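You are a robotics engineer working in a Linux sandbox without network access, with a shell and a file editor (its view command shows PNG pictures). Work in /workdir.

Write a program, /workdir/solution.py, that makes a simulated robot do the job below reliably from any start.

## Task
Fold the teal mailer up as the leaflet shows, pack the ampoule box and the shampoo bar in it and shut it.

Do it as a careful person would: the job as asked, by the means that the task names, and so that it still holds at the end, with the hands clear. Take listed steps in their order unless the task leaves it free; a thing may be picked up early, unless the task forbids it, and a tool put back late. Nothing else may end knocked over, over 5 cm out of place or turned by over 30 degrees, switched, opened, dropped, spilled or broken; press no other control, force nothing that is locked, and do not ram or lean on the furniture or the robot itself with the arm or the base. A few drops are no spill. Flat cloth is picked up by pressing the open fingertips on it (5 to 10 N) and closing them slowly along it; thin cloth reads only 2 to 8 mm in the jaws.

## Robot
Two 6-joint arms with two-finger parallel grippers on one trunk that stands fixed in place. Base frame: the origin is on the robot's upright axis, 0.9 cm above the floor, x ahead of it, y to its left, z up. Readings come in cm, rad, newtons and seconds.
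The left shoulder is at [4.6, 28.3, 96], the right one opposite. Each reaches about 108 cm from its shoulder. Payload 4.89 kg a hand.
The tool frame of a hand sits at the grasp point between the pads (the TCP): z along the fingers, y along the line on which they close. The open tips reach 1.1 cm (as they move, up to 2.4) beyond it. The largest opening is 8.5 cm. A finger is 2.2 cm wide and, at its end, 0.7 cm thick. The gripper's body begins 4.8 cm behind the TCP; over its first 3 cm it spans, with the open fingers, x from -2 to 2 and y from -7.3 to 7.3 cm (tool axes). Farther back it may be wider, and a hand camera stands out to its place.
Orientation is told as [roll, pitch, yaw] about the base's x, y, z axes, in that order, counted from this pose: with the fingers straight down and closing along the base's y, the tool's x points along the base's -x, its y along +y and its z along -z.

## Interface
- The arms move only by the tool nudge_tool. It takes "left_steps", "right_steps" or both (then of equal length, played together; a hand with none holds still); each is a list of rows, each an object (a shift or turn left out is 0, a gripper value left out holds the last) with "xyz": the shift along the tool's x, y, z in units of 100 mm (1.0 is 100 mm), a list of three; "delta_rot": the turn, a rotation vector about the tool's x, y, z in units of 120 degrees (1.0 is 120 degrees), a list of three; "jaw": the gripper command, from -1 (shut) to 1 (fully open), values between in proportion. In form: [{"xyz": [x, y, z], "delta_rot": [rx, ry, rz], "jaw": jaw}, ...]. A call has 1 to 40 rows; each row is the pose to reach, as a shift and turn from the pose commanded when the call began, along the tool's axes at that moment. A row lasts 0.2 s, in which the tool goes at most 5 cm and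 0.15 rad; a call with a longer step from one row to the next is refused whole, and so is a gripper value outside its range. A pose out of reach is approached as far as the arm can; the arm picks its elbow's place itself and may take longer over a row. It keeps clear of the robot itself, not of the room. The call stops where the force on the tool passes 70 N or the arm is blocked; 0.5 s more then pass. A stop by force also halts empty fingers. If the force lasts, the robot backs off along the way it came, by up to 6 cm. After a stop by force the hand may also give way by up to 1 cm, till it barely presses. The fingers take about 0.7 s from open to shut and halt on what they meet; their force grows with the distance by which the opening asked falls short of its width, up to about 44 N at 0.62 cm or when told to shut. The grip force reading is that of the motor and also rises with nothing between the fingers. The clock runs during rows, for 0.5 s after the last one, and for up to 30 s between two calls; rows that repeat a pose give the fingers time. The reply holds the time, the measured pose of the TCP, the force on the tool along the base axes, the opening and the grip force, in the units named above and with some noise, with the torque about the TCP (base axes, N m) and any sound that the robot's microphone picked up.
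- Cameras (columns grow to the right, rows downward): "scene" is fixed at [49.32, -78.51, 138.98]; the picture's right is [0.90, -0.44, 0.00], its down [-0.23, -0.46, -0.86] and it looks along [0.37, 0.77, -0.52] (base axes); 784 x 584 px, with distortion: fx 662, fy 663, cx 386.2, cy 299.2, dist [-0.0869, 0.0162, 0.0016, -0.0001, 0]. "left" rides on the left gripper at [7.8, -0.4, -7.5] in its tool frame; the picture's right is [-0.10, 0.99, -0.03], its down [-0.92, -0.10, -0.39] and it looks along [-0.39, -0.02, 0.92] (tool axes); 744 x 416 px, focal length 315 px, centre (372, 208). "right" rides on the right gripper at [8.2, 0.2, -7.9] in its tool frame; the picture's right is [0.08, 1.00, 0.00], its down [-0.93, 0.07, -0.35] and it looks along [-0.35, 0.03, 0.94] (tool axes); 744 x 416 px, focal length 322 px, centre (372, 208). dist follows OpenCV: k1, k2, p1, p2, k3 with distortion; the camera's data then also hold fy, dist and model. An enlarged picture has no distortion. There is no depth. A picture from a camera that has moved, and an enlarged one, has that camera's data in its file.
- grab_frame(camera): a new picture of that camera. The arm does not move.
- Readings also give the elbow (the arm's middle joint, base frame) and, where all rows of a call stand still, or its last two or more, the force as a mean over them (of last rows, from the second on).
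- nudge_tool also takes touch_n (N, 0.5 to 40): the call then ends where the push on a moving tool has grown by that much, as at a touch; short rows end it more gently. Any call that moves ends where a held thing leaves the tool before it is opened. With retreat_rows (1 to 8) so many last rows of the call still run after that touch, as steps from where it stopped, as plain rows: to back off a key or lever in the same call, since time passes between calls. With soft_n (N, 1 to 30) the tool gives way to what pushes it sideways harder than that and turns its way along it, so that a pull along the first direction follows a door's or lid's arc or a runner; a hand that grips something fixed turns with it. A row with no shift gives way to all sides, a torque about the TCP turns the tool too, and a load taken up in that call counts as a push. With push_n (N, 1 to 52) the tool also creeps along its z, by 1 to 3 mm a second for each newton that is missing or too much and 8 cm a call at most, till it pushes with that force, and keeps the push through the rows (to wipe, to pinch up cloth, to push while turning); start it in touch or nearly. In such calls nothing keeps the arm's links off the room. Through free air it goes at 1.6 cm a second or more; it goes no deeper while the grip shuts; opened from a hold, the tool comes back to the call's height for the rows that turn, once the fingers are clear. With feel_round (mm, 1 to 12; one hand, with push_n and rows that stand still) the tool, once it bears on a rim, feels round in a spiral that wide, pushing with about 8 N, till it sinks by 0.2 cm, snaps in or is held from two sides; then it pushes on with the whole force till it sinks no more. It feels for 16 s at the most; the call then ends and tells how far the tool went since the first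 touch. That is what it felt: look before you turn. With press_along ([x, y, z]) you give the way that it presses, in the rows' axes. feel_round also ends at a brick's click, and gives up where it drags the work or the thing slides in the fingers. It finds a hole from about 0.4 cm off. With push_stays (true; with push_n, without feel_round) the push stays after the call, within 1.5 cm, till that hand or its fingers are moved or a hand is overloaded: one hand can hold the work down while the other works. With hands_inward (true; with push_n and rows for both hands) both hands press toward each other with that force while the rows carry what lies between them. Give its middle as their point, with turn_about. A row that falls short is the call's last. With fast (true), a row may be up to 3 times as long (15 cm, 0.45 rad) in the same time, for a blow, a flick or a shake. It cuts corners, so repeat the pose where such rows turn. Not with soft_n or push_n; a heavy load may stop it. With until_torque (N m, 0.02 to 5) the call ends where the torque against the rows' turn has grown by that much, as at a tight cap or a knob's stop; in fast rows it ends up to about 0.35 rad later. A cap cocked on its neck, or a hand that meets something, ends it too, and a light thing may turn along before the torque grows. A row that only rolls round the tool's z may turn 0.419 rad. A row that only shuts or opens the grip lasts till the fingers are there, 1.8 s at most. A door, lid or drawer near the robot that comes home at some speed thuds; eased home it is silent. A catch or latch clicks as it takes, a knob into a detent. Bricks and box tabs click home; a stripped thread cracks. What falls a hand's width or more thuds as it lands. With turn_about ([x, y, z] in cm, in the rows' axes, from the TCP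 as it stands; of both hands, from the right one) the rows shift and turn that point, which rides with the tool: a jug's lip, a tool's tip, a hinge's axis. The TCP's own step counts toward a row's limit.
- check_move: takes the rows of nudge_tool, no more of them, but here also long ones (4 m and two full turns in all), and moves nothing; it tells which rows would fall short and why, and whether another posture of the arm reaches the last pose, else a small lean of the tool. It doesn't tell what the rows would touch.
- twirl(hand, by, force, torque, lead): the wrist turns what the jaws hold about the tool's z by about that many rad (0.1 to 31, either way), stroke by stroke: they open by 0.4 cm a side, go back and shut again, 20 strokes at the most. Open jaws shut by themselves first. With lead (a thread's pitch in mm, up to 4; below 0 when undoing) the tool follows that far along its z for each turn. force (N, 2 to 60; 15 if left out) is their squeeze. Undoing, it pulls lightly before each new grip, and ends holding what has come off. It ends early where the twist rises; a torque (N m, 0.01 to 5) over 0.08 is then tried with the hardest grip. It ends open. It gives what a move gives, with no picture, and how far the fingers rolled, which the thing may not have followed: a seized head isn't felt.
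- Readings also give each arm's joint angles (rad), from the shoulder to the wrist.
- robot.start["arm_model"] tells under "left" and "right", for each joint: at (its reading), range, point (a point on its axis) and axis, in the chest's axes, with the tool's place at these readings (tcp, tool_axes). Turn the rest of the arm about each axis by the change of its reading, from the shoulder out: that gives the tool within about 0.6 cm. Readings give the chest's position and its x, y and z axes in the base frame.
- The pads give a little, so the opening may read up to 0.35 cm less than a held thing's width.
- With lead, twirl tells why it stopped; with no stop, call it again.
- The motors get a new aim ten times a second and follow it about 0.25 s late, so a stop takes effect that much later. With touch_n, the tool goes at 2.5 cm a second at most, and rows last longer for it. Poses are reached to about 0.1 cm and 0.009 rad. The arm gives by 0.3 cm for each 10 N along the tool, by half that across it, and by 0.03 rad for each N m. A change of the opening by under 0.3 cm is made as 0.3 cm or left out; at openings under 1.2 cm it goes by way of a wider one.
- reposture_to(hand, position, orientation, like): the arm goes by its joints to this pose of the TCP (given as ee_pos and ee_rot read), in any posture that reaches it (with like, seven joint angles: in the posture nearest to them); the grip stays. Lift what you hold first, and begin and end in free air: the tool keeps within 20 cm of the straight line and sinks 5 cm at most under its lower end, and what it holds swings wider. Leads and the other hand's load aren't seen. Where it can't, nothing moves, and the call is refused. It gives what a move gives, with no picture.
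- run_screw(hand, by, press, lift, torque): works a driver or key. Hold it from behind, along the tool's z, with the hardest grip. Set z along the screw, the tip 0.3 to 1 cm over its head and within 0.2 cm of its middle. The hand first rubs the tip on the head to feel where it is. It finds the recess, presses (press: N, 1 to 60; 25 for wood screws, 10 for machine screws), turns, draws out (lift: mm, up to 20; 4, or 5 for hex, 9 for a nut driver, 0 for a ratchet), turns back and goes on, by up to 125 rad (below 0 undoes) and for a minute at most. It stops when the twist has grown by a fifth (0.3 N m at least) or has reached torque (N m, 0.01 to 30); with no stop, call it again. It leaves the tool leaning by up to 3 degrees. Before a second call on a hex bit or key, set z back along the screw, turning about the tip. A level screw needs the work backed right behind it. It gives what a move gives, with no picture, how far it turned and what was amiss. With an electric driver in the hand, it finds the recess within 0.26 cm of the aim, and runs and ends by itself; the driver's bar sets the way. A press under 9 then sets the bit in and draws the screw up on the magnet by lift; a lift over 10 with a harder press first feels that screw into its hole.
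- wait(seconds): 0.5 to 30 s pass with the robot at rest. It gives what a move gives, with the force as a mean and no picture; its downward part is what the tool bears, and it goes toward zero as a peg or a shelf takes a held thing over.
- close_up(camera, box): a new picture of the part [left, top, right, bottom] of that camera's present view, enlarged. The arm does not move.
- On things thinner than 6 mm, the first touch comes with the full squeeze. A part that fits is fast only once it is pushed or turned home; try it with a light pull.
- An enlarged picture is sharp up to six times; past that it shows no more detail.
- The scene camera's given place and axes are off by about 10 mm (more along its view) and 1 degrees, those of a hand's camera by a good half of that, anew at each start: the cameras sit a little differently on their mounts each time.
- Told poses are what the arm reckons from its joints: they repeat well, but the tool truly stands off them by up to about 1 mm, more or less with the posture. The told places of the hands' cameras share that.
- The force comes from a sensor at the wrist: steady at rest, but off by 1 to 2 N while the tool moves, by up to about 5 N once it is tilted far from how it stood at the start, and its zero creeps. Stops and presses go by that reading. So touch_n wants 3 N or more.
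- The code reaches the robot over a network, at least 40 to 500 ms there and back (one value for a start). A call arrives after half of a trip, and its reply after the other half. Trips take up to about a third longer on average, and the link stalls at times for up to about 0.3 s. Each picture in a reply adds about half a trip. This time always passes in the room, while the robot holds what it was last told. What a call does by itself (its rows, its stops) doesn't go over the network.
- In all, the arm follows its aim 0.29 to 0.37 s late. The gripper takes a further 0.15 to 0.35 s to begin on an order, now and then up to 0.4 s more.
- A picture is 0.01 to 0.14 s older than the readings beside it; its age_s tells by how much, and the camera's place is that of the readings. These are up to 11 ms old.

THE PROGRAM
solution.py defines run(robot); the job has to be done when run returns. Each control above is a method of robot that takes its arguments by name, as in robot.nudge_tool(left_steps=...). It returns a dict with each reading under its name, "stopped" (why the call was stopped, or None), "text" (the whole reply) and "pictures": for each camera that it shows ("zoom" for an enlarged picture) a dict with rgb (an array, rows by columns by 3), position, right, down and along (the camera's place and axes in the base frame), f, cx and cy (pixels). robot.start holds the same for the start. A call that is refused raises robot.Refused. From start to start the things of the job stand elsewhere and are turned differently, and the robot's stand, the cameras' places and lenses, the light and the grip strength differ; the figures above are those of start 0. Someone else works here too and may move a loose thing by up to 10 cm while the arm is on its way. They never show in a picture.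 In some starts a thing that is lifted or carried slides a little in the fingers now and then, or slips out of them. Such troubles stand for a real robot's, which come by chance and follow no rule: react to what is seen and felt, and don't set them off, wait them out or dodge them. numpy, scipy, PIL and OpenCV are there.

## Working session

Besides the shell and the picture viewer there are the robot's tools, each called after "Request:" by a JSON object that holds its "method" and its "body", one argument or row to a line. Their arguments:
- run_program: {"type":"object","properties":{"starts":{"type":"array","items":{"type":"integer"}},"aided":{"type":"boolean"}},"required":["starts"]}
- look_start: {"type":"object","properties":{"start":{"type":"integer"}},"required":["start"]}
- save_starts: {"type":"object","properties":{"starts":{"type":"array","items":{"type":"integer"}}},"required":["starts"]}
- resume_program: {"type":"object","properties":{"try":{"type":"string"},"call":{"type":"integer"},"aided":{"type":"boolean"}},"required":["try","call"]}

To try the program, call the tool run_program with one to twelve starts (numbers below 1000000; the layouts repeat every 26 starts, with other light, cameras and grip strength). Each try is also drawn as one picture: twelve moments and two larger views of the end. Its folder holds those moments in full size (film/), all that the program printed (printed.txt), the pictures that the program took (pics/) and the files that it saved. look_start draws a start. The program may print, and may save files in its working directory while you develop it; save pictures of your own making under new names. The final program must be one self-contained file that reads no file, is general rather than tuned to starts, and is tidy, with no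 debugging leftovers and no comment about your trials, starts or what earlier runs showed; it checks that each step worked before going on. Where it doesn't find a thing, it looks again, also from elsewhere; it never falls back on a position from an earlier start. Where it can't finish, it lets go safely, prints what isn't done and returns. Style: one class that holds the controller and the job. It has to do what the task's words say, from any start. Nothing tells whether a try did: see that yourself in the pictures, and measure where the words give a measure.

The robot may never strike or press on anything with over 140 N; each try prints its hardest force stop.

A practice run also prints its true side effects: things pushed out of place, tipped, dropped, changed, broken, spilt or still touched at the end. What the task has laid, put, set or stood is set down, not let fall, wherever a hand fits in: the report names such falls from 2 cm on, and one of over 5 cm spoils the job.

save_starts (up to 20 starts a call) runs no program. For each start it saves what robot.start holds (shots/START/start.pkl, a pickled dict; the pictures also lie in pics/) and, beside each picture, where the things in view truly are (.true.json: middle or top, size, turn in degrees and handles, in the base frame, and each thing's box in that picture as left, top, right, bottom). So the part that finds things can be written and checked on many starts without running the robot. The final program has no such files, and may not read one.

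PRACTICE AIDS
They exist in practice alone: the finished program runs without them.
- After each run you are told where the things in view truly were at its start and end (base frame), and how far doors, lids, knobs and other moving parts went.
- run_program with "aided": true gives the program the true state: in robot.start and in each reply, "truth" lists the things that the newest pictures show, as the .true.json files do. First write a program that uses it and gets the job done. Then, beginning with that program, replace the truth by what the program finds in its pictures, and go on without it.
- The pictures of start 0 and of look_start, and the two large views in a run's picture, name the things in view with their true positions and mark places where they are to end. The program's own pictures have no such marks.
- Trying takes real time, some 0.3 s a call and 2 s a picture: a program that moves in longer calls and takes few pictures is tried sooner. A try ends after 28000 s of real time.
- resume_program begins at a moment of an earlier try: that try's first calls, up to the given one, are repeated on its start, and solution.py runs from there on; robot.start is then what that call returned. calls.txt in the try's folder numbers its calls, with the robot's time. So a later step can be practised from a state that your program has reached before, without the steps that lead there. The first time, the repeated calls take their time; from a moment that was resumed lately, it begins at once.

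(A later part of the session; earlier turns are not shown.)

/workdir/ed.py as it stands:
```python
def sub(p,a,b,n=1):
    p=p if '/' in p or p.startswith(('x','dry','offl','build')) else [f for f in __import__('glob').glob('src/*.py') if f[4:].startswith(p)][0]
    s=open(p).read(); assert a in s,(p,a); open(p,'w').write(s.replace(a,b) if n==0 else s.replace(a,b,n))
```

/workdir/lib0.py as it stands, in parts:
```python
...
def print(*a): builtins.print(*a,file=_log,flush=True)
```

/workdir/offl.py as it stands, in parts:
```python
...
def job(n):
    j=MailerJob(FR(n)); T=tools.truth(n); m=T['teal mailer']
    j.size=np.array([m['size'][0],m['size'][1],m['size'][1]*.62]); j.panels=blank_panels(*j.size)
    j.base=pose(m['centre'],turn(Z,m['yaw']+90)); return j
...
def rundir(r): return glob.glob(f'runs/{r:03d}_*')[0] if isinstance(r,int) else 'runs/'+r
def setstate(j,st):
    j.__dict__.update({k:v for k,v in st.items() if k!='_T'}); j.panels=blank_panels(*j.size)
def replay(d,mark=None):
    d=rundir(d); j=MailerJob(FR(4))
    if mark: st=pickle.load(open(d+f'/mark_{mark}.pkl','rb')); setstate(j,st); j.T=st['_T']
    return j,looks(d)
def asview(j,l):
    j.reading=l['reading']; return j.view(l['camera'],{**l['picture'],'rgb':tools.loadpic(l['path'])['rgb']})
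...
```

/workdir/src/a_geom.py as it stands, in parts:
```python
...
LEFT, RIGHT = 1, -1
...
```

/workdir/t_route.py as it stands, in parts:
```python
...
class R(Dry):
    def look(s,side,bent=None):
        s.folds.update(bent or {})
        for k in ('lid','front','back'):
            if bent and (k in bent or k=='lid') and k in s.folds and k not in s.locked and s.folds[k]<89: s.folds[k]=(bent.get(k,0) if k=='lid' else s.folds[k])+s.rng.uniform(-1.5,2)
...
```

View /workdir/runs/065_start70/film.png

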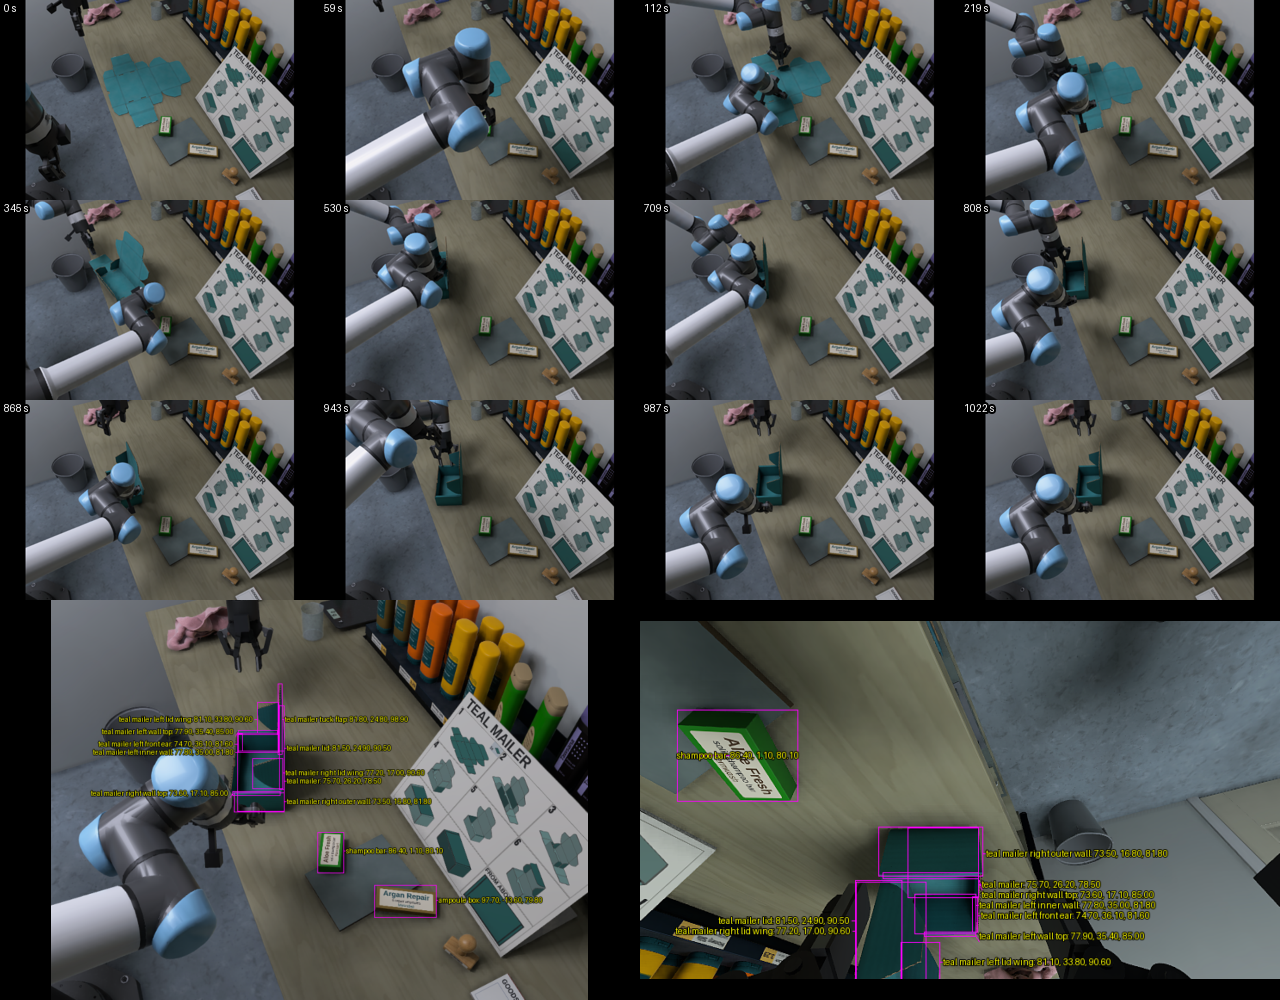

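```bash
cd /workdir && cat > t_folds.py <<'E'
import glob,pickle,sys,collections,numpy as np
HAND={1:'left',-1:'right'}
NAMES={'front wall':'front','back wall':'back','lid':'lid','tuck flap':'flap'}
for _s,_n in HAND.items():
    for _a,_b in (('front ear','front ear'),('back ear','back ear'),('outer wall','outer'),('wall top','top'),('inner wall','inner'),('lid wing','wing')):
        NAMES[f'{_n} {_a}']=(_b,_s)
ST='survey handle front back lbe lfe rbe ears sqf square rside lside lwing wings flap ampoule shampoo shut'.split()
for d in sys.argv[1:]:
    o=[]
    for m in ST:
        try: st=pickle.load(open(f'{d}/mark_{m}.pkl','rb'))
        except FileNotFoundError: continue
        for n,k in NAMES.items():
            if n in st['_T'] and k in st['folds'] and k not in st['locked'] and abs(st['_T'][n]['now']-st['folds'][k])>7: o.append(f"{m}:{n} {st['_T'][n]['now']:.0f}({st['folds'][k]:.0f})")
    if o: print(d[5:],'; '.join(o)[:420])
E
python3 t_folds.py runs/051_* runs/063_* runs/064_* | head -c 6000; grep -n '"flap"\|"wing"' src/e_walls.py; sed -n '/^def overlap/,/^def stray/p;/^def climb/,/^$/p' src/b_vision.py src/a_geom.py; cat t_look.py
```

```text
051_start35 lwing:left lid wing 94(103)
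051_start37 flap:tuck flap 72(57); ampoule:tuck flap 71(57); shampoo:tuck flap 66(57)
051_start38 lbe:left back ear 92(85); rbe:right back ear 92(84); flap:lid -43(-33); ampoule:lid -42(-31); shampoo:lid -42(-31)
051_start42 rside:left front ear 90(98)
051_start46 rbe:right back ear 92(80)
051_start47 ears:right front ear 91(101); sqf:right front ear 91(101); square:right front ear 91(101); lwing:left lid wing 94(103); wings:left lid wing 94(103); flap:left lid wing 94(103); ampoule:left lid wing 94(103); shampoo:left lid wing 94(103); shut:left lid wing 94(103)
051_start48 lwing:left lid wing 101(83)
051_start49 rbe:right back ear 92(83); rside:lid 1(8); lwing:left lid wing 89(99); wings:left lid wing 88(104)
051_start50 rbe:right back ear 93(86); wings:right lid wing 90(108); flap:right lid wing 89(107)
063_start58 lwing:left lid wing 93(110); wings:left lid wing 93(109)
063_start59 back:right back ear 0(-8); rbe:right back ear 93(84); lwing:left lid wing 93(100); wings:left lid wing 92(114)
063_start60 lwing:left lid wing 93(104); wings:left lid wing 93(103); ampoule:left lid wing 93(100); shampoo:left lid wing 93(100)
063_start61 ears:right front ear 91(99); sqf:right front ear 91(99); square:right front ear 91(99)
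063_start63 lwing:left lid wing 92(108); wings:left lid wing 91(108); flap:left lid wing 91(112); ampoule:left lid wing 91(112); shampoo:left lid wing 91(113); shut:left lid wing 91(113)
063_start64 lbe:left back ear 92(84); lwing:left lid wing 94(103); wings:right lid wing 91(100)
063_start65 rbe:right back ear 96(80)
063_start66 rbe:right back ear 95(87)
063_start67 ampoule:tuck flap 72(46); shampoo:tuck flap 72(46)
064_start69 rbe:right back ear 92(83); sqf:right front ear 92(100); square:right front ear 92(99)
064_start70 square:tuck flap -0(-160); rside:tuck flap -0(-180); lside:tuck flap -0(-180); lwing:tuck flap -0(-124); lwing:left lid wing 89(101)
064_start71 rbe:right back ear 92(79)
064_start73 lbe:left back ear 92(84); lwing:left lid wing 96(106)
064_start74 rbe:right back ear 92(78); rside:tuck flap 0(10); wings:right lid wing 90(101)
064_start75 rbe:right back ear 92(82); wings:right lid wing 89(96)
064_start77 back:right back ear 0(-8); wings:right lid wing 88(95)
232:        self.folds.update({"back": 84, HANDLE: 0, ("back ear", RIGHT): 0, "lid": 0, "flap": 0})
275:            name, spot = ("wing", side), (1.1 * width + height, side * (length / 2 + height - 3.6))
def overlap(views, polygons):
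    """The sum of the views' votes that the polygons cover."""
    total = 0.0
    for view in views:
        covered = silhouette(view, polygons)
        scale = np.linalg.norm(polygons[0].mean(axis=0) - view.frame[:3, 3]) / view.focal[0]
        total += scale * cv2.mean(view.votes, covered)[0] * cv2.countNonZero(covered)
    return total


def climb(score, start, steps, rounds=3):
def climb(score, start, steps, rounds=3):
    """A local best of a score, by ever shorter steps in each of its arguments."""
    """A local best of a score, by ever shorter steps in each of its arguments."""
    best, value = np.array(start, float), score(start)
    best, value = np.array(start, float), score(start)
    for moves in (np.diag(steps) / 2 ** i for i in range(rounds)):
    for moves in (np.diag(steps) / 2 ** i for i in range(rounds)):
        better = True
        better = True
        while better:
        while better:
            better = False
            better = False
            for move in np.vstack([moves, -moves]):
            for move in np.vstack([moves, -moves]):
                while (tried := score(best + move)) > value:
                while (tried := score(best + move)) > value:
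                    best, value, better = best + move, tried, True
                    best, value, better = best + move, tried, True
    return best, value
    return best, value



def blobs(mask, count):
    """The middles of the largest patches of a mask."""
    _, _, stats, middles = cv2.connectedComponentsWithStats(mask.astype(np.uint8))
    return [middles[i] for i in 1 + np.argsort(-stats[1:, 4])[:count] if stats[i, 4] > 40]


def edge_normals(view, points, along, outward):
    pixels = project(view, points)
    run = project(view, points + 0.05 * along) - pixels
    normals = run[:, ::-1] * (1, -1) / (np.linalg.norm(run, axis=1)[:, None] + 1e-9)
    sense = np.sign(((project(view, points + 0.05 * outward) - pixels) * normals).sum(axis=1))
    return pixels, normals * sense[:, None]


def find_edges(view, pixels, normals, colour, reach, sheen=0.0):
    """Search `reach` pixels along the normals for where a colour ends: the pixels, and which were found.

    A `sheen` may make the colour paler by so much.
    """
    span = int(reach.max()) + 5
    offsets = np.arange(-span, span + 1)
    line = pixels[:, None] + offsets[:, None] * normals[:, None]
    rgb, hidden = sample(view.rgb, line), sample(view.hidden, line, 1.0) > 0
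    level = np.clip(colour(tint_of(rgb) - view.wood), -0.3 - sheen, 0.3)
    inside, outside = (level[:, :-6] + level[:, 1:-5]) / 2, np.minimum(level[:, 4:-2], level[:, 5:-1])
    usable = (inside > -sheen) & (outside < 0) & ~hidden[:, :-6] & ~hidden[:, 6:]
    strength = usable * (inside - outside) * (1 - (offsets[3:-3] / (reach[:, None] + 2)) ** 2)
    rows, at = np.arange(len(pixels)), strength.argmax(axis=1)
    near = rgb[rows[:, None], at[:, None] + np.arange(7)]
    contrast = near[:, 0] - near[:, 5]
    share = np.einsum("nkc,nc->nk", near[:, :6] - near[:, 5:6], contrast) / ((contrast ** 2).sum(axis=1) + 1)[:, None]
    offset = offsets[at] - 0.5 + share.clip(0, 1).sum(axis=1)
    return pixels + offset[:, None] * normals, strength[rows, at] > 0.1


def rim_samples(panels, counts):
    """Points along the rims of all panels, flat: their panel's number, place, way along and way out."""
    rows = []
    for number, (*_, outline) in enumerate(panels.values()):
        for p, q, count in zip(outline, np.roll(outline, 1, axis=0), counts[number]):
            along = unit(q - p)
            outward = np.array([along[1], -along[0], 0])
            outward *= np.sign(outward @ (p - outline.mean(axis=0)))
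            rows += [(number, p + (i + 0.5) / count * (q - p), along, outward) for i in range(count)]
    return [np.array(column) for column in zip(*rows)]


def rim_counts(panels):
    return [np.int32(np.linalg.norm(outline - np.roll(outline, 1, axis=0), axis=1) / 0.6)
            for *_, outline in panels.values()]


def first_face(panels, poses, eye, targets):
    """For the ray to each target the number of the panel that it meets first; -1 for none or a cut edge."""
    nearest, met = np.full(len(targets), np.inf), np.full(len(targets), -1)
    for number, (name, (_, _, _, outline)) in enumerate(panels.items()):
        _, middles, _, normals = rim_samples({name: panels[name]}, [[1] * len(outline)])
        creases = [(crease, way) for other, (parent, crease, way, _) in panels.items()
                   if parent and name in (other, parent)]
        covered = [any(abs((middle - crease) @ way) < 0.01 for crease, way in creases) for middle in middles]
        covered += [True, True]
        middles, normals = np.vstack([middles, CARD / 2 * Z, -CARD / 2 * Z]), np.vstack([normals, Z, -Z])
        origin = apply(np.linalg.inv(poses[name]), eye)
        rate = (targets - eye) @ poses[name][:3, :3] @ normals.T + 1e-12
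        time = ((middles - origin) * normals).sum(axis=1) / rate
        entries = np.where(rate < 0, time, 0)
        entry = entries.max(axis=1)
        hit = (entry < np.where(rate > 0, time, np.inf).min(axis=1)) & (entry < nearest)
        nearest[hit], met[hit] = entry[hit], np.where(np.array(covered)[entries.argmax(axis=1)], number, -1)[hit]
    return met


def placed(poses, numbers, points, shift=1.0):
    """Flat points, or with no shift directions, each taken along by its own panel."""
    maps = np.array(list(poses.values()))[numbers]
    return np.einsum("nij,nj->ni", maps[:, :3, :3], points) + shift * maps[:, :3, 3]


def match_card(view, panels, poses, rims, reach):
    """Find the edges of teal that the card should show, up to `reach` cm from where they are expected."""
    eye = view.frame[:3, 3]
    numbers, flat, along, outward = rims
    middle, up = placed(poses, numbers, flat), placed(poses, numbers, 0 * flat + Z, 0)
    facing = ((eye - middle) * up).sum(axis=1) / np.linalg.norm(eye - middle, axis=1)
    faces = np.sign(facing)[:, None] * CARD / 2
    points = middle + faces * up
    pixels, normals = edge_normals(view, points, placed(poses, numbers, along, 0), placed(poses, numbers, outward, 0))
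    pixel_size = (points - eye) @ view.frame[:3, 2] / view.focal[0]
    across = normals @ view.frame[:3, :2].T * pixel_size[:, None]
    inner, outer = first_face(panels, poses, eye, np.vstack([points - 2 * across, points + 2 * across])).reshape(2, -1)
    shown = np.flatnonzero((inner == numbers) & (outer < 0) & (np.abs(facing) > 0.1) & (pixel_size > 0.01)
                           & (sample(view.hidden, pixels, 1.0) == 0))
    if not len(shown):
        return None
    found, good = find_edges(view, pixels[shown], normals[shown], teal, np.minimum(reach / pixel_size[shown], 40))
    kept = shown[good]
    return SimpleNamespace(view=view, index=kept, faces=faces[kept] * Z, pixels=found[good], normals=normals[kept],
                           pixel_size=pixel_size[kept], expected=numbers[shown])


def edge_misses(match, points):
    """How far, in cm, the points lie off the edges that were found for them."""
    return ((project(match.view, points) - match.pixels) * match.normals).sum(axis=1) * match.pixel_size


def settle(misses, start, spread, tolerance):
    """The values, each within about its spread of zero, that make most of the misses small."""
    values = np.array(start, float)
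    now = misses(values)
    slopes = np.column_stack([(misses(values + step) - now) / 1e-3 for step in 1e-3 * np.eye(len(values))])
    change = 0 * values
    for limit in tolerance * np.array([4, 2, 1, 1, 1]):
        weights = 1 / (1 + ((now + slopes @ change) / limit) ** 2) ** 2 / 0.2 ** 2
        stiffness = slopes.T * weights @ slopes + np.diag(1 / spread ** 2)
        change = -np.linalg.solve(stiffness, slopes.T @ (weights * now) + values / spread ** 2)
    return values + change


def small_pose(values):
    return pose(values[:3], Rotation.from_rotvec(np.radians(values[3:])).as_matrix())


def level_pose(x, y, z, heading):
    return pose((x, y, z), turn(Z, heading))


def block_faces(place, size):
    square = np.array([(1, 1, 1), (1, -1, 1), (-1, -1, 1), (-1, 1, 1)]) / 2
    return [apply(place, np.roll(square * (1, 1, way), axis, axis=1) * size) for axis in range(3) for way in (1, -1)]


def block_gap(place, size, points):
    beyond = np.abs(apply(np.linalg.inv(place), points)) - size / 2
    return np.linalg.norm(beyond.clip(0), axis=1) + beyond.max(axis=1).clip(None, 0)


def match_block(view, colour, place, size, reach):
    """Find the edges that a block's outline should show, up to `reach` cm from where they are expected."""
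    eye, rows = apply(np.linalg.inv(place), view.frame[:3, 3]) / size, []
    for seen, unseen in itertools.permutations((X, Y, Z, -X, -Y, -Z), 2):
        along = np.cross(seen, unseen)
        if along.any() and eye @ seen > 0.5 > eye @ unseen:
            rows += [((seen + unseen) / 2 + share * along, along, unseen)
                     for share in np.linspace(-0.35, 0.35, 3 + int(abs(along @ size)))]
    shares, along, outward = map(np.array, zip(*rows))
    points = apply(place, shares * size)
    pixels, normals = edge_normals(view, points, along @ place[:3, :3].T, outward @ place[:3, :3].T)
    pixel_size = ((points - view.frame[:3, 3]) @ view.frame[:3, 2]).clip(1) / view.focal[0]
    found, good = find_edges(view, pixels, normals, colour, np.minimum(reach / pixel_size, 40), SHEEN)
    return SimpleNamespace(view=view, shares=shares[good], pixels=found[good], normals=normals[good],
                           pixel_size=pixel_size[good],
                           expected=max((sample(view.hidden, pixels, 1.0) == 0).sum(), 0.6 * len(points)))


def fit_block(views, block, spread, reaches=(1.5, 1, 0.5, 0.3, 0.3)):
    """A block's place and size, each within its spread, by its outline in the views; `share` tells how well it fits."""
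    def state(values):
        return pose(values[:3]) @ block.place @ small_pose(np.r_[0, 0, 0, values[3:6]]), block.size + values[6:]

    def misses(values):
        place, size = state(values)
        return np.concatenate([edge_misses(m, apply(place, m.shares * size)) for m in matches])

    values = np.zeros(9)
    for reach in reaches:
        matches = [match_block(view, block.colour, *state(values), reach) for view in views]
        values = settle(misses, values, np.maximum(spread, 0.001), reach / 2.5)
    place, size = state(values)
    share = (np.abs(misses(values)) < 0.13).sum() / sum(m.expected for m in matches)
    return SimpleNamespace(colour=block.colour, place=place, size=size, share=share)


def find_block(view, colour, size, spot):
    """The block that best fits a patch of its colour, lying flat or on its side."""
    view.votes = np.float32(np.where(colour(view.tint) > 0, 1, -0.05) * (1 - view.hidden))[::2, ::2].copy()
    fits = []
    for size in np.take(size, [(0, 1, 2), (0, 2, 1)]):
        def place(values):
            return level_pose(*values[:2], spot[2] + size[2] / 2 - 1.2, values[2])

        def cover(values):
            return overlap([view], block_faces(place(values), size))

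        best, _ = max((climb(cover, (*spot[:2], heading), (2, 2, 16)) for heading in (0, 45, 90, 135)),
                      key=lambda pair: pair[1])
        block = SimpleNamespace(colour=colour, place=place(best), size=size)
        fits.append(fit_block([view], block, np.r_[2, 2, 0.5, 2, 2, 15, 0.025 * size + 0.03]))
    return fits[int(fits[1].share > fits[0].share + 0.1)]


def shows_label(view, block):
    """Whether the middle of a block's top differs from its rim in colour."""
    middle = apply(block.place, np.mgrid[-3:4, -2:3, 5:6].reshape(3, -1).T * block.size / 10)
    return (block.colour(sample(view.tint, project(view, middle))) < 0).mean() > 0.8


def dividing_line(cells, votes):
    """A frame on the line that has the best votes just beyond it, and the worst ones just before it."""
    def best_at(heading):
        bins = np.int32(2 * cells @ turn(Z, heading) @ X + 200)
        step = np.convolve(np.bincount(bins, votes), np.repeat([1, -1], 16), "same")
        return step.max(), heading, (step.argmax() - 200) / 2

    _, heading, depth = max(map(best_at, np.arange(-45, 45, 0.5)))
    return level_pose(depth / cosd(heading), 0, cells[0, 2], heading)


def hull_points(heights):
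    """Points on the outside of a height map, with the mounds levelled that side views make of wide, flat things."""
    def within(mask, core, rim):
        return cv2.dilate(cv2.erode(np.uint8(mask), np.ones((core, core))), np.ones((rim, rim))) > 0

    taken = ~within(~within(heights > 0, 3, 3), 5, 5)
    heights = taken * np.where(within(taken, 7, 17) & ~within(heights > 20, 7, 13), LOW_THINGS, heights)
    levels = np.arange(heights.max() + 1)
    lowest = cv2.erode(heights, np.ones((3, 3)))
    return np.argwhere((lowest[..., None] <= levels) & (levels <= heights[..., None]) & taken[..., None])
"""Fold a roll-end mailer, pack the ampoule box and the shampoo bar in it and shut it.

Lengths are in cm and angles in degrees. The mailer's own frame sits in the middle of its
bottom: X points to the back wall, Y to the left side wall and Z up. A side is +1 (left) or
-1 (right), and each hand works on the side of the same sign.
"""
import contextlib
import functools
import itertools
import re
from types import SimpleNamespace

import cv2
import numpy as np
from scipy.spatial import cKDTree
from scipy.spatial.transform import Rotation

X, Y, Z = np.eye(3)
LEFT, RIGHT = 1, -1
HAND = {LEFT: "left", RIGHT: "right"}
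CAMERAS = ("scene", "left", "right")
FINGERS_DOWN = np.diag([-1.0, 1.0, -1.0])
CARD = 0.28
TIP = 2.4
PAD_HALF_WIDTH = 1.1
FULL_OPENING = 8.5
ROOM = 2.0
TOUCH_OVERRUN = 0.04
LOW_THINGS = 3
SHEEN = 0.3
ATTEMPTS = 8
NO_PLACE = "there is no free place on the bench to work on the mailer"
HANDLE = ("back ear", LEFT)


# ---------------------------------------------------------------- geometry

def unit(v):
    v = np.asarray(v, float)
    return v / np.linalg.norm(v)


def sind(angle):
    return np.sin(np.radians(angle))


def cosd(angle):
    return np.cos(np.radians(angle))


def turn(axis, angle):
    x, y, z = unit(axis)
    k = np.array([[0, -z, y], [z, 0, -x], [-y, x, 0]])
    return np.eye(3) + sind(angle) * k + (1 - cosd(angle)) * k @ k


def rotvec(matrix):
    return Rotation.from_matrix(matrix).as_rotvec()


def pose(position=(0, 0, 0), axes=np.eye(3)):
    t = np.eye(4)
    t[:3, :3], t[:3, 3] = axes, position
    return t


def turn_about(point, axis, angle):
    axes = turn(axis, angle)
    return pose(point - axes @ point, axes)


def apply(t, points):
    return np.asarray(points, float) @ t[:3, :3].T + t[:3, 3]


def blend(a, b, share):
    swing = Rotation.from_rotvec(share * rotvec(a[:3, :3].T @ b[:3, :3])).as_matrix()
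    return pose(a[:3, 3] + share * (b[:3, 3] - a[:3, 3]), a[:3, :3] @ swing)


def distance(a, b):
    return np.linalg.norm((a - b)[:3, 3])


def path_length(poses):
    """The length of a way, with ten cm for each radian of turn."""
    return sum(distance(a, b) + 7 * np.linalg.norm((b - a)[:3, :3]) for a, b in zip(poses, poses[1:]))


def sweep(start, end, step):
    return np.linspace(start, end, int(np.ceil(abs(end - start) / step)) + 1)


def between(stages, parts):
    """The stages with evenly spread ones put in between."""
    stages = np.array(stages, float)
    return np.vstack([np.linspace(a, b, parts, endpoint=False) for a, b in zip(stages, stages[1:])] + [stages[-1]])


def tool_axes(along, camera_side):
    """Axes of a tool whose fingers point `along`, with its camera toward `camera_side`."""
    z = unit(along)
    x = unit(camera_side - z * (camera_side @ z))
    return np.column_stack([x, np.cross(z, x), z])


def leaning(toward, lean):
    """Axes of a tool that points down, with its body and its camera leaning to one side."""
    return tool_axes(-cosd(lean) * Z - sind(lean) * toward, toward)


def tip_reach(opening):
    """How far the finger tips stand beyond the TCP at this opening."""
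    return np.sqrt(5.75 ** 2 - (opening / 2 - 0.55) ** 2) - 3.32


def tip_pose(tip, axes, opening=0.0):
    return pose(tip - axes[:, 2] * tip_reach(opening), axes)


def holding_pose(x, y, toward, lean, opening):
    """The pose in which the finger tips stand on flat card."""
    return tip_pose(np.array([x, y, CARD / 2 + PAD_HALF_WIDTH * sind(lean)]), leaning(toward, lean), opening)


def grip_pose(size, grip, lean, pitch=0.0):
    """A hand across a block, near one end; with a pitch, that end is raised while the other stays on the ground."""
    length, width, height = size
    raised = turn_about(np.array([-grip.end * length / 2, 0, -height / 2]), -grip.end * Y, pitch)
    axes = leaning(grip.end * X, lean) @ turn(Z, grip.roll)
    tip = apply(raised, (grip.end * (length / 2 - 2.6), 0, height / 2 - 0.6))
    return tip_pose(tip + 0.6 * cosd(grip.lean) * axes[:, 2], axes, width)


def finger_corners():
    """Corners of the shut fingers in the tool's frame."""
    outline = [(1.1, 0.7, TIP), (0.7, 1.3, 1.8), (1.1, 0.7, -1.35), (0.7, 1.3, -1.0)]
    return np.array([(i * x, k * y, z) for x, y, z in outline for i in (-1, 1) for k in (-1, 1)])


def pushing_pose(point, normal, axes):
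    """The pose in which the shut fingers' leading corner meets a face at this point."""
    corners = finger_corners()[:8] @ axes.T
    middle = corners[:4].mean(axis=0)
    return pose(point - middle + normal * (middle @ normal - (corners @ normal).min()), axes)


def backed(t, length):
    return t @ pose(-length * Z)


def hand_bars(opening):
    """Half a hand as rounded bars: both ends in the tool's y and z, the radius, and the span in x."""
    h, tip = opening / 2, tip_reach(opening)
    knuckle, elbow = (h + 2.5, tip - 5.0), (5.6 + 0.26 * h, -6.4 - 0.5 * h)
    return [((h + 0.35, tip - 0.35), (h + 0.35, tip - 3.4), 0.35, -1.1, 1.1),
            ((h + 0.9, tip - 1.0), (h + 0.9, tip - 3.4), 0.4, -0.7, 0.7),
            ((h + 1.1, tip - 3.8), knuckle, 0.6, -1.4, 1.4),
            (knuckle, elbow, 0.6, -1.4, 1.4),
            (elbow, (3.0, -8.0), 0.6, -1.4, 1.4),
            ((h + 1.1, tip - 4.2), (1.3, -7.0), 0.6, -2.0, 2.0),
            ((0.0, -6.9), (1.9, -6.9), 2.0, -2.0, 2.0),
            ((0.0, -12.0), (0.0, -30.0), 3.8, -3.8, 3.8),
            ((0.0, -10.0), (0.0, -11.0), 1.7, -5.4, -3.1),
            ((0.0, -9.9), (0.3, -9.9), 1.9, 3.1, 9.8)]


def hand_parts(opening):
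    """Points on the outside of each part of a hand, in the tool's frame."""
    rim = np.c_[cosd(np.arange(0, 360, 45)), sind(np.arange(0, 360, 45))]
    parts = []
    for start, end, radius, low, high in hand_bars(opening):
        spine = np.linspace(start, end, 2 + int(abs(end[1] - start[1]) / 4))
        flat = (spine[:, None] + radius * rim).reshape(-1, 2)
        parts += [np.vstack([np.c_[np.full(len(flat), x), flat * (way, 1)] for x in (low, high)]) for way in (1, -1)]
    return parts


@functools.lru_cache(maxsize=64)
def hand_shape(opening):
    return np.vstack(hand_parts(opening))


def hand_points(tool, opening):
    return apply(tool, hand_shape(round(opening, 1)))


def bar_gaps(tool, opening, points):
    """For each bar of a hand, the distance of each point from it."""
    local = (points - tool[:3, 3]) @ tool[:3, :3]
    x, y, z = local[:, 0], np.abs(local[:, 1]), local[:, 2]
    gaps = []
    for (y0, z0), (y1, z1), radius, low, high in hand_bars(opening):
        dy, dz = y1 - y0, z1 - z0
        share = np.clip(((y - y0) * dy + (z - z0) * dz) / (dy * dy + dz * dz), 0, 1)
        across = np.hypot(y - y0 - share * dy, z - z0 - share * dz) - radius
        along = np.maximum(low - x, x - high)
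        gaps.append(np.hypot(across.clip(0), along.clip(0)) + np.maximum(across, along).clip(None, 0))
    return np.array(gaps)


# ---------------------------------------------------------------- the blank

def blank_panels(length, width, height):
    """The die cut, flat: name -> (parent, point on the crease, way the panel runs, outline)."""
    a, b, h = width / 2, length / 2, height
    ear_y, wing_y, flap_y = b - 0.33, b - 1.12, b - 1.66
    lid_x = a + h
    flap_x = lid_x + width - 0.35
    ear, wing, flap = 0.45 * width + 0.05, h - 0.98, h - 0.68
    tall = h - 0.27

    def both(half):
        return half + [(x, -y) for x, y in half[::-1]]

    corner = [(flap_x + flap - 2 + 2 * sind(t), flap_y - 2 + 2 * cosd(t)) for t in (0, 30, 60, 90)]
    panels = {
        "base": (None, 0 * X, X, both([(-a, b), (a, b)])),
        "front": ("base", -a * X, -X, both([(-a - h, ear_y), (-a, ear_y)])),
        "back": ("base", a * X, X, both([(a, ear_y), (lid_x, ear_y)])),
        "lid": ("back", lid_x * X, X, both([(lid_x, wing_y), (flap_x, wing_y)])),
        "flap": ("lid", flap_x * X, X, both([(flap_x, flap_y)] + corner)),
    }
    ear_cut = [(0.27, 0), (0.27, ear), (0.75 * tall, ear), (tall - 0.16, ear / 2), (tall, 0)]
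    wing_cut = [(0.028, 0), (0.042, 0.2), (0.085, 0.39), (0.16, 0.57), (0.27, 0.76),
                (0.435, 1), (0.705, 1), (0.895, 0)]
    for s in (LEFT, RIGHT):
        rim, roll = b + h, b + h + 0.68
        foot = roll + h - 0.24
        for wall, way in (("front", -1), ("back", 1)):
            panels[wall + " ear", s] = (wall, s * ear_y * Y, s * Y,
                                        [(way * (a + u), s * (ear_y + v)) for u, v in ear_cut])
        for name, parent, y0, y1, x0, x1 in (("outer", "base", b, rim, a + 0.12, a + 0.12),
                                             ("top", "outer", rim, roll, a - 0.3, a - 0.3),
                                             ("inner", "top", roll, foot, a - 0.3, a - 0.6)):
            outline = [(-x0, s * y0), (x0, s * y0), (x1, s * y1), (-x1, s * y1)]
            panels[name, s] = (parent if name == "outer" else (parent, s), s * y0 * Y, s * Y, outline)
        panels["wing", s] = ("lid", s * wing_y * Y, s * Y,
                             [(lid_x + u * width, s * (wing_y + v * wing)) for u, v in wing_cut])
    return {name: (parent, crease, way, np.c_[outline, np.zeros(len(outline))])
            for name, (parent, crease, way, outline) in panels.items()}


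def panel_poses(panels, base, folds):
    """For each panel, the map from the flat blank to the base frame."""
    poses = {"base": base}
    for name, (parent, crease, way, _) in panels.items():
        if parent is not None:
            poses[name] = poses[parent] @ turn_about(crease, (way[1], -way[0], 0), folds.get(name, 0.0))
    return poses


def strip_folds(side, outer, top, inner):
    return {("outer", side): outer, ("top", side): top, ("inner", side): inner}


def panel_points(outline, spacing):
    """Points along the edge and over the face of a flat panel."""
    edge = np.vstack([np.linspace(p, q, int(np.linalg.norm(q - p) / spacing) + 2)
                      for p, q in zip(outline, np.roll(outline, 1, axis=0))])
    middle = outline.mean(axis=0)
    return np.vstack([middle + share * (edge[::skip] - middle) for share, skip in ((1, 1), (0.7, 2), (0.35, 3))])


# ---------------------------------------------------------------- the arms

def arm_chain(model, chest):
    joints = [0, 1, 3, 4, 5, 6]
    chain = {key: np.array(model[key], float)[joints] for key in ("at", "range", "point", "axis")}
    chain["point"] += chest
    chain["axis"] /= np.linalg.norm(chain["axis"], axis=1)[:, None]
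    chain["tool"] = pose(np.add(model["tcp"], chest), np.array(model["tool_axes"]).T)
    return chain


def arm_forward(chain, joints):
    """The tool's pose, and a point on each joint's axis with that axis."""
    turns = Rotation.from_rotvec(chain["axis"] * (joints - chain["at"])[:, None]).as_matrix()
    t, points, axes = np.eye(4), [], []
    for point, axis, axes_turn in zip(chain["point"], chain["axis"], turns):
        points.append(apply(t, point))
        axes.append(t[:3, :3] @ axis)
        t = t @ pose(point - axes_turn @ point, axes_turn)
    return t @ chain["tool"], np.array(points), np.array(axes)


def arm_spine(chain, joints):
    """Points along the middle of an arm's links."""
    tool, points, _ = arm_forward(chain, joints)
    return between([*points[1:5], points[5] - 10 * tool[:3, 2], points[5]], 8)


def arm_inverse(chain, target):
    """Joint angles for a pose, with the elbow and the wrist as at the start; else None."""
    base, shoulder, elbow, wrist, hub, flange = chain["point"]
    across = chain["axis"][1]
    upper, fore = (np.linalg.norm(np.cross(d, across)) for d in (elbow - shoulder, wrist - elbow))
    offset = (hub - base) @ across
    along = target[:3, 2]
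    centre = target[:3, 3] - along * ((chain["tool"][:3, 3] - hub) @ chain["tool"][:3, 2]) - base
    span = np.hypot(*centre[:2])
    if span < abs(offset) + 5:
        return None
    heading = np.arctan2(centre[1], centre[0]) - np.arcsin(offset / span)
    ahead = np.array([np.cos(heading), np.sin(heading), 0])
    side = np.cross(Z, ahead)
    link = np.cross(along, side)
    if np.linalg.norm(link) < 0.12:
        return None
    link = unit(link)
    to_wrist = centre - link * abs((flange - hub) @ chain["axis"][4])
    out, up = to_wrist @ ahead, to_wrist[2]
    bend_cos = (out ** 2 + up ** 2 - upper ** 2 - fore ** 2) / (2 * upper * fore)
    if not -0.95 < bend_cos < 0.975:
        return None
    bend = np.arccos(bend_cos)
    lift = np.arctan2(out, up) - np.arctan2(fore * np.sin(bend), upper + fore * bend_cos)
    low = chain["range"][3, 0]
    pitch = (lift + bend + np.arctan2(link[2], link @ ahead) - low) % (2 * np.pi) + low
    mirror = chain["axis"][0, 2]
    swing = np.arccos(mirror * along @ side)
    joints = np.array([mirror * heading, lift, bend, pitch, swing, 0.0])
    reached, _, axes = arm_forward(chain, joints)
    joints[5] = rotvec(target[:3, :3] @ reached[:3, :3].T) @ axes[5]
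    inside = (joints > chain["range"][:, 0] + 0.02) & (joints < chain["range"][:, 1] - 0.02)
    return joints if inside.all() else None
"""python3 t_look.py dir... : replay every look that follows a wing push and compare with the truth"""
from offl import *
import sys,time
NAMES={'front wall':'front','back wall':'back','lid':'lid','tuck flap':'flap'}
for _s,_n in HAND.items():
    for _a,_b in (('front ear','front ear'),('back ear','back ear'),('outer wall','outer'),('wall top','top'),('inner wall','inner'),('lid wing','wing')):
        NAMES[f'{_n} {_a}']=(_b,_s)
for d in sys.argv[1:]:
    j,L=replay(d); j.note=lambda *a,**k:0
    for i in range(len(L)-3):
        l=L[i]
        if l['camera']!='scene' or l.get('zoom') or L[i+1]['camera']!='left' or L[i+2]['camera']!='right': continue
        f=l['state']['folds']
        for s in (1,-1):
            if f.get(('wing',s))==90:
                setstate(j,l['state']); j.folds=dict(f)
                vs={x['camera']:asview(j,x) for x in L[i:i+3]}
                j.view=lambda c:vs[c]
                t=time.time(); j.look(s,{('wing',s):90,'lid':f['lid']}); del j.view
                T={}
                for x in L[i:i+3]: T.update(x['T'])
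                print(d,round(l['reading']['time']),s,' '.join(f"{n}={T[n]['now']:.0f}({j.folds.get(k,0):.0f})" for n,k in NAMES.items() if n in T and k not in j.locked),'%.1fs'%(time.time()-t))
```

```bash
cd /workdir && sed -n '/def raise_handle/,$p' src/e_walls.py
```

```text
    def raise_handle(self, attempt):
        """Bend up the left back ear, as a handle for the flat blank and for the back wall."""
        length, width, _ = self.size
        edge = np.array([width / 2 + 2.4, length / 2 - 0.28 + 0.45 * width, 0])
        homeward = self.toward_arm(RIGHT)
        holds = [holding_pose(x, 3 - length / 2, homeward, lean, 6.0) for x, lean in ((1.5, 25), (0, 35), (-2, 43))]
        needs = {LEFT: [self.edge_pose(HANDLE, edge + 3 * Y)], RIGHT: holds[-1:]}
        in_reach = all(self.reaches(side, self.base @ np.array(poses), 0.5) for side, poses in needs.items())
        if not in_reach and not self.arrange(needs):
            raise RuntimeError(NO_PLACE)
        hold = next((hold for hold in holds if self.reaches(RIGHT, [self.base @ hold], 2)), holds[-1])
        self.bear_on(RIGHT, hold, 6.0)
        if self.folds.get(HANDLE, 0) < 12:
            self.lift_edge(LEFT, HANDLE, edge, 0.45 * width, 12 + 3 * attempt, 55)
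            self.move(LEFT, self.shifted(LEFT, 3.5 * Y + 2 * Z))
            self.look(LEFT, {HANDLE: 25})
        if self.folds[HANDLE] > 12:
            path = [self.flank_pose(HANDLE, edge, {HANDLE: fold}, np.interp(fold, (12, 40), (0.6, 1.2)),
                                    np.interp(fold, (60, 130), (30, 10)))
                    for fold in sweep(self.folds[HANDLE] - 2, 118 + 8 * attempt, 6)]
            if not self.reaches(LEFT, [self.base @ path[0]], 4):
                path = [t @ turn_about(TIP * Z, X, -20) for t in path]
            self.push_through(LEFT, [pose(2 * Y + 3 * Z) @ path[0], pose(1.5 * Y) @ path[0]], path, 1.5, 12)
            self.move(LEFT, self.shifted(LEFT, 3 * Y + 2 * Z))
            self.step_back(LEFT)
            self.look(LEFT, {HANDLE: 62})
        return self.folds[HANDLE] > 45

    def raise_front(self, attempt):
        """Let the front wall overhang the bench, and push it up from below and far over."""
        length, width, height = self.size
        edge, start = np.array([-width / 2 - height, 2.2 - length / 2, 0]), self.folds.get("front", 0)
        path = [self.flank_pose("front", edge, {"front": fold}, 1.2, np.interp(fold, (30, 130), (40, 10)), -np.inf)
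                for fold in sweep(start - 3, 149 + 3 * attempt, 6)]
        self.prepare(LEFT, path[::5], holding_pose(width / 2 - 1.4, 1.6 - length / 2, -Y, 38, 0.0), 0.0,
                     outside=[edge + 1.5 * X + y * Y for y in (-1, 1) if start < 30])
        self.push_through(LEFT, [pose(3 * Z - 3 * X) @ path[0], pose(-2 * X) @ path[0]], path, 8, 13)
        self.step_back(LEFT)
        self.step_back(RIGHT)
        self.look(LEFT, {"front": 86, ("front ear", LEFT): -8, ("front ear", RIGHT): -8})
        return 78 < self.folds["front"] < 100

    def raise_back(self, attempt):
        """Take the handle with a slanting grip that keeps clear of the lid's wing, and turn the back wall far over."""
        length, width, height = self.size
        if self.folds.get("back", 0) < 25 and self.folds[HANDLE] < 40 and not self.raise_handle(attempt):
            return False
        start, ear, end = self.folds.get("back", 0), self.folds[HANDLE], 148 + 3 * attempt
        tip = np.array([width / 2 + 2.3, length / 2 - 0.33 + min(height - 5.1, 0.45 * width - 2.9), 0])
        hold = tip_pose(tip, tool_axes(-X - Y, Y - X))

        def steered(*angles):
            folds = sweep(*angles, 5)
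            ears = np.interp(folds, (30, 90, 130, 152), (ear, 0, 0, -21))
            return [self.panel(HANDLE, {"back": fold, HANDLE: bend}) @ hold for fold, bend in zip(folds, ears)]

        before, release = self.panel(HANDLE) @ pose(5.5 * Y) @ hold, backed(steered(87, 87)[0], 8)
        if not self.arrange({LEFT: [before, *steered(start, end)[::3], release]}, inside=[(-width / 2, 3, 0)]):
            raise RuntimeError(NO_PLACE)
        self.step_back(RIGHT)
        self.pinch(LEFT, before, self.panel(HANDLE) @ hold, 2.0)
        self.work(LEFT, *steered(start, end))
        self.wait(8)
        self.note("over")
        self.work(LEFT, *steered(end, 87))
        self.folds.update({"back": 84, HANDLE: 0, ("back ear", RIGHT): 0, "lid": 0, "flap": 0})
        self.grip(LEFT, 4.0)
        self.work(LEFT, release)
        self.step_back(LEFT)
        self.look(LEFT, {"back": 84, HANDLE: 0, ("back ear", RIGHT): 0})
        return 70 < self.folds["back"] < 100

    # ------------------------------------------------------------ the ears

    def ear_push_pose(self, wall, side, fold, gap=0.0):
        length, width, _ = self.size
        end = -1 if wall == "front" else 1
        run = np.array([-end * sind(fold), side * cosd(fold), 0])
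        normal = np.array([end * cosd(fold), side * sind(fold), 0])
        if wall == "front":
            lever, axes = 0.45 * width - 1.7, tool_axes(-Z - 0.55 * side * Y - 0.12 * normal, -X)
        else:
            toward = normal if fold > 90 else side * Y
            lever, axes = 0.45 * width - 1.2, leaning(toward, np.interp(fold, (90, 155), (40, 20)))
        point = (end * width / 2, side * (length / 2 - 0.33), 1.3) + lever * run
        return pushing_pose(point + normal * (CARD / 2 + gap), normal, axes)

    def turn_ear(self, wall, side, attempt):
        """Push an ear almost flat against its wall, so that it springs back to a right angle."""
        ear = wall + " ear", side
        first = self.ear_push_pose(wall, side, self.folds[ear], 1.2)
        path = [self.ear_push_pose(wall, side, fold) for fold in sweep(self.folds[ear], 162 + 3 * attempt, 8)]
        entry = [pose(8 * Z + 5 * side * Y) @ first, pose(2 * side * Y) @ first, first]
        self.prepare(side, entry + path[::-4], *self.strip_hold(-side))
        self.push_through(side, entry, path, 5, 10)
        self.move(side, self.shifted(side, 4 * side * Y), self.shifted(side, 8 * side * Y + 6 * Z))
        self.look(side, {ear: 90, wall: self.folds[wall]})
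        return self.folds[ear] > 78

    def square_wall(self, wall, side, attempt):
        """Push a wall that leans outward a little past upright."""
        length, width, height = self.size
        if self.folds[wall] > 85:
            return True
        if wall == "front":
            name, spot = wall, (2.2 - width / 2 - height, side * (length / 2 - 1.6))
            axes = tool_axes(0.45 * X - 0.84 * side * Y - Z, -X)
        else:
            name, spot = ("wing", side), (1.1 * width + height, side * (length / 2 + height - 3.6))
            axes = leaning(side * Y, 55)
        places = [self.panel(name, {wall: fold}) for fold in sweep(self.folds[wall] - 13, 95 + 2 * attempt, 5)]
        path = [pushing_pose(apply(place, (*spot, -CARD / 2)), -place[:3, 2], axes) for place in places]
        beside = pose(6 * side * Y + 2 * Z) @ path[0]
        self.prepare(side, [beside, path[0], path[-1]], *self.strip_hold(-side))
        self.push_through(side, [beside], path, 3, len(path))
        self.work(side, beside)
        self.look(side, {wall: 85})
        return self.folds[wall] > 82 - 2 * attempt
```

```bash
cd /workdir && python3 - <<'E'
from ed import sub
sub('d_','''            folds = dict(zip(self.folds, values[3:] + list(self.folds.values())))
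''','''            folds = dict(zip(self.folds, np.clip(angles + values[3:], -50, 125)))
''')
sub('d_','''abs(values[2]) - 0.15 * np.abs(values[3:]).sum()

        unbent = np.zeros(len(self.folds))
''','''abs(values[2]) - stiffness @ np.abs(values[3:])

        angles = np.array(list(self.folds.values()), float)
        stiffness, unbent = np.where(np.abs(angles) > 15, 0.15, 0.5), 0 * angles
''')
sub('d_','''    def find_blank(self, views):''','''    def take_stock(self):
        """Look at the mailer when any of its creases may have been bent."""
        known = self.folds
        self.folds = {name: known.get(name, 0) for name in self.panels if name != "base"}
        self.look(LEFT)
        self.folds = {name: angle for name, angle in self.folds.items() if name in known or angle > 10}

    def find_blank(self, views):''')
sub('i_','''                    self.look(LEFT)
''','''                    self.take_stock()
''')
E
cat > t_stock.py <<'E'
"""replay first look after each mark with the folds of the mark before (take_stock), and all looks as they were"""
from offl import *
import sys,time
NAMES={'front wall':'front','back wall':'back','lid':'lid','tuck flap':'flap'}
for _s,_n in HAND.items():
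    for _a,_b in (('front ear','front ear'),('back ear','back ear'),('outer wall','outer'),('wall top','top'),('inner wall','inner'),('lid wing','wing')):
        NAMES[f'{_n} {_a}']=(_b,_s)
ST='survey handle front back lbe lfe rbe ears sqf square rside lside lwing wings flap ampoule shampoo shut'.split()
for d in sys.argv[1:]:
    j,L=replay(d); j.note=lambda *a,**k:0; j.overlook=lambda *a:0; T={}; last={}
    for i in range(len(L)-3):
        l=L[i]
        if l['camera']!='scene' or l.get('zoom') or L[i+1]['camera']!='left' or L[i+2]['camera']!='right': continue
        for x in L[i:i+3]: T={**T,**x['T']}
        n=l['state'].get('done',0)
        if n in(10,11):
            if not 30<T[('right','left')[n-10]+' outer wall']['now']<70: continue
        last[n]=(i,T)
    o=[]
    for n,(i,T) in last.items():
        if n in(0,8,9): continue
        setstate(j,L[i]['state']); j.folds=dict(pickle.load(open(rundir(d)+f'/mark_{ST[n-1]}.pkl','rb'))['folds'])
        vs={x['camera']:asview(j,x) for x in L[i:i+3]}; j.view=lambda c:vs[c]
        try:
            j.take_stock(); e=np.linalg.norm(j.base[:2,3]-T['teal mailer']['centre'][:2])
            bad=[f"{m}={T[m]['now']:.0f}({j.folds.get(k,0):.0f})" for m,k in NAMES.items() if m in T and k not in j.locked and abs(T[m]['now']-j.folds.get(k,0))>14]
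            o.append(ST[n]+(f"[e{e:.1f} {' '.join(bad)}]" if bad or e>.4 else ''))
        except RuntimeError: o.append(ST[n]+'[FAIL]')
        del j.view
    print(d,*o)
E
export OMP_NUM_THREADS=1; python3 t_stock.py 064_start70 064_start71 063_start59 & python3 t_stock.py 064_start74 063_start67 063_start65; wait
```

```text
064_start74 handle front back[FAIL] lbe[e0.1 left back ear=93(8)] lfe[e0.1 left front ear=91(-12)] rbe[e0.1 left front ear=91(107) right back ear=92(21)] ears[e0.0 right front ear=91(-12)] rside[e0.1 right inner wall=23(0)] lside[e0.1 left inner wall=21(0)] lwing wings[e0.2 right lid wing=90(45)] flap[FAIL] ampoule shampoo shut
063_start67 handle front back[e0.1 left back ear=6(24)] lbe[e0.1 left back ear=92(19)] lfe[e0.0 left front ear=91(-11)] rbe[e0.1 right back ear=93(74)] ears[e0.1 right front ear=91(-13)] rside[e0.2 right inner wall=20(0)] lside lwing[e0.1 left lid wing=88(0)] wings[e0.1 right lid wing=88(67)] flap[e0.2 lid=-32(-2) tuck flap=72(-2)] ampoule shampoo[e0.1 tuck flap=72(46)] shut[e0.1 tuck flap=72(46)]
063_start65 handle front back[e0.0 left back ear=7(65)] lbe[e0.1 left back ear=93(23)] lfe[e0.0 left front ear=91(-10)] rbe[e0.1 right back ear=96(26)] ears[e0.0 right front ear=92(-12) right back ear=96(80)] rside[e0.1 right wall top=38(0) right inner wall=79(0)] lside[e0.0 left inner wall=21(0)] lwing[e0.1 left lid wing=89(0)] wings flap[FAIL] ampoule shampoo shut
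064_start70 handle front back lbe[e0.0 left back ear=93(67)] lfe[e0.0 left front ear=91(73)] rbe[e0.1 right back ear=92(-9)] ears[e0.0 right front ear=92(-10)] rside lside[FAIL] lwing[e0.1 tuck flap=-0(-45) left lid wing=89(0)] wings
064_start71 handle front back[e0.0 right back ear=-8(20)] lbe[e0.1 left back ear=91(66)] lfe[e0.1 left front ear=92(-11)] rbe[e0.3 right back ear=92(22)] ears[e0.1 right front ear=93(-13)] rside[e0.0 right inner wall=20(0)] lside[FAIL] lwing wings[e0.1 right lid wing=94(77)] flap[e0.2 lid=-27(-5) tuck flap=67(-2)] ampoule shampoo shut
063_start59 handle front back[e0.1 back wall=-0(84)] lbe[e0.0 left back ear=92(45)] lfe[e0.0 left front ear=91(52)] rbe[e0.0 right back ear=93(66)] ears[e0.0 right front ear=94(-13)] rside[e0.0 right wall top=16(0)] lside[e0.1 left inner wall=21(0)] lwing[e0.4 left lid wing=93(0)] wings[e0.2 right lid wing=90(53)] flap[FAIL] ampoule shampoo shut
```

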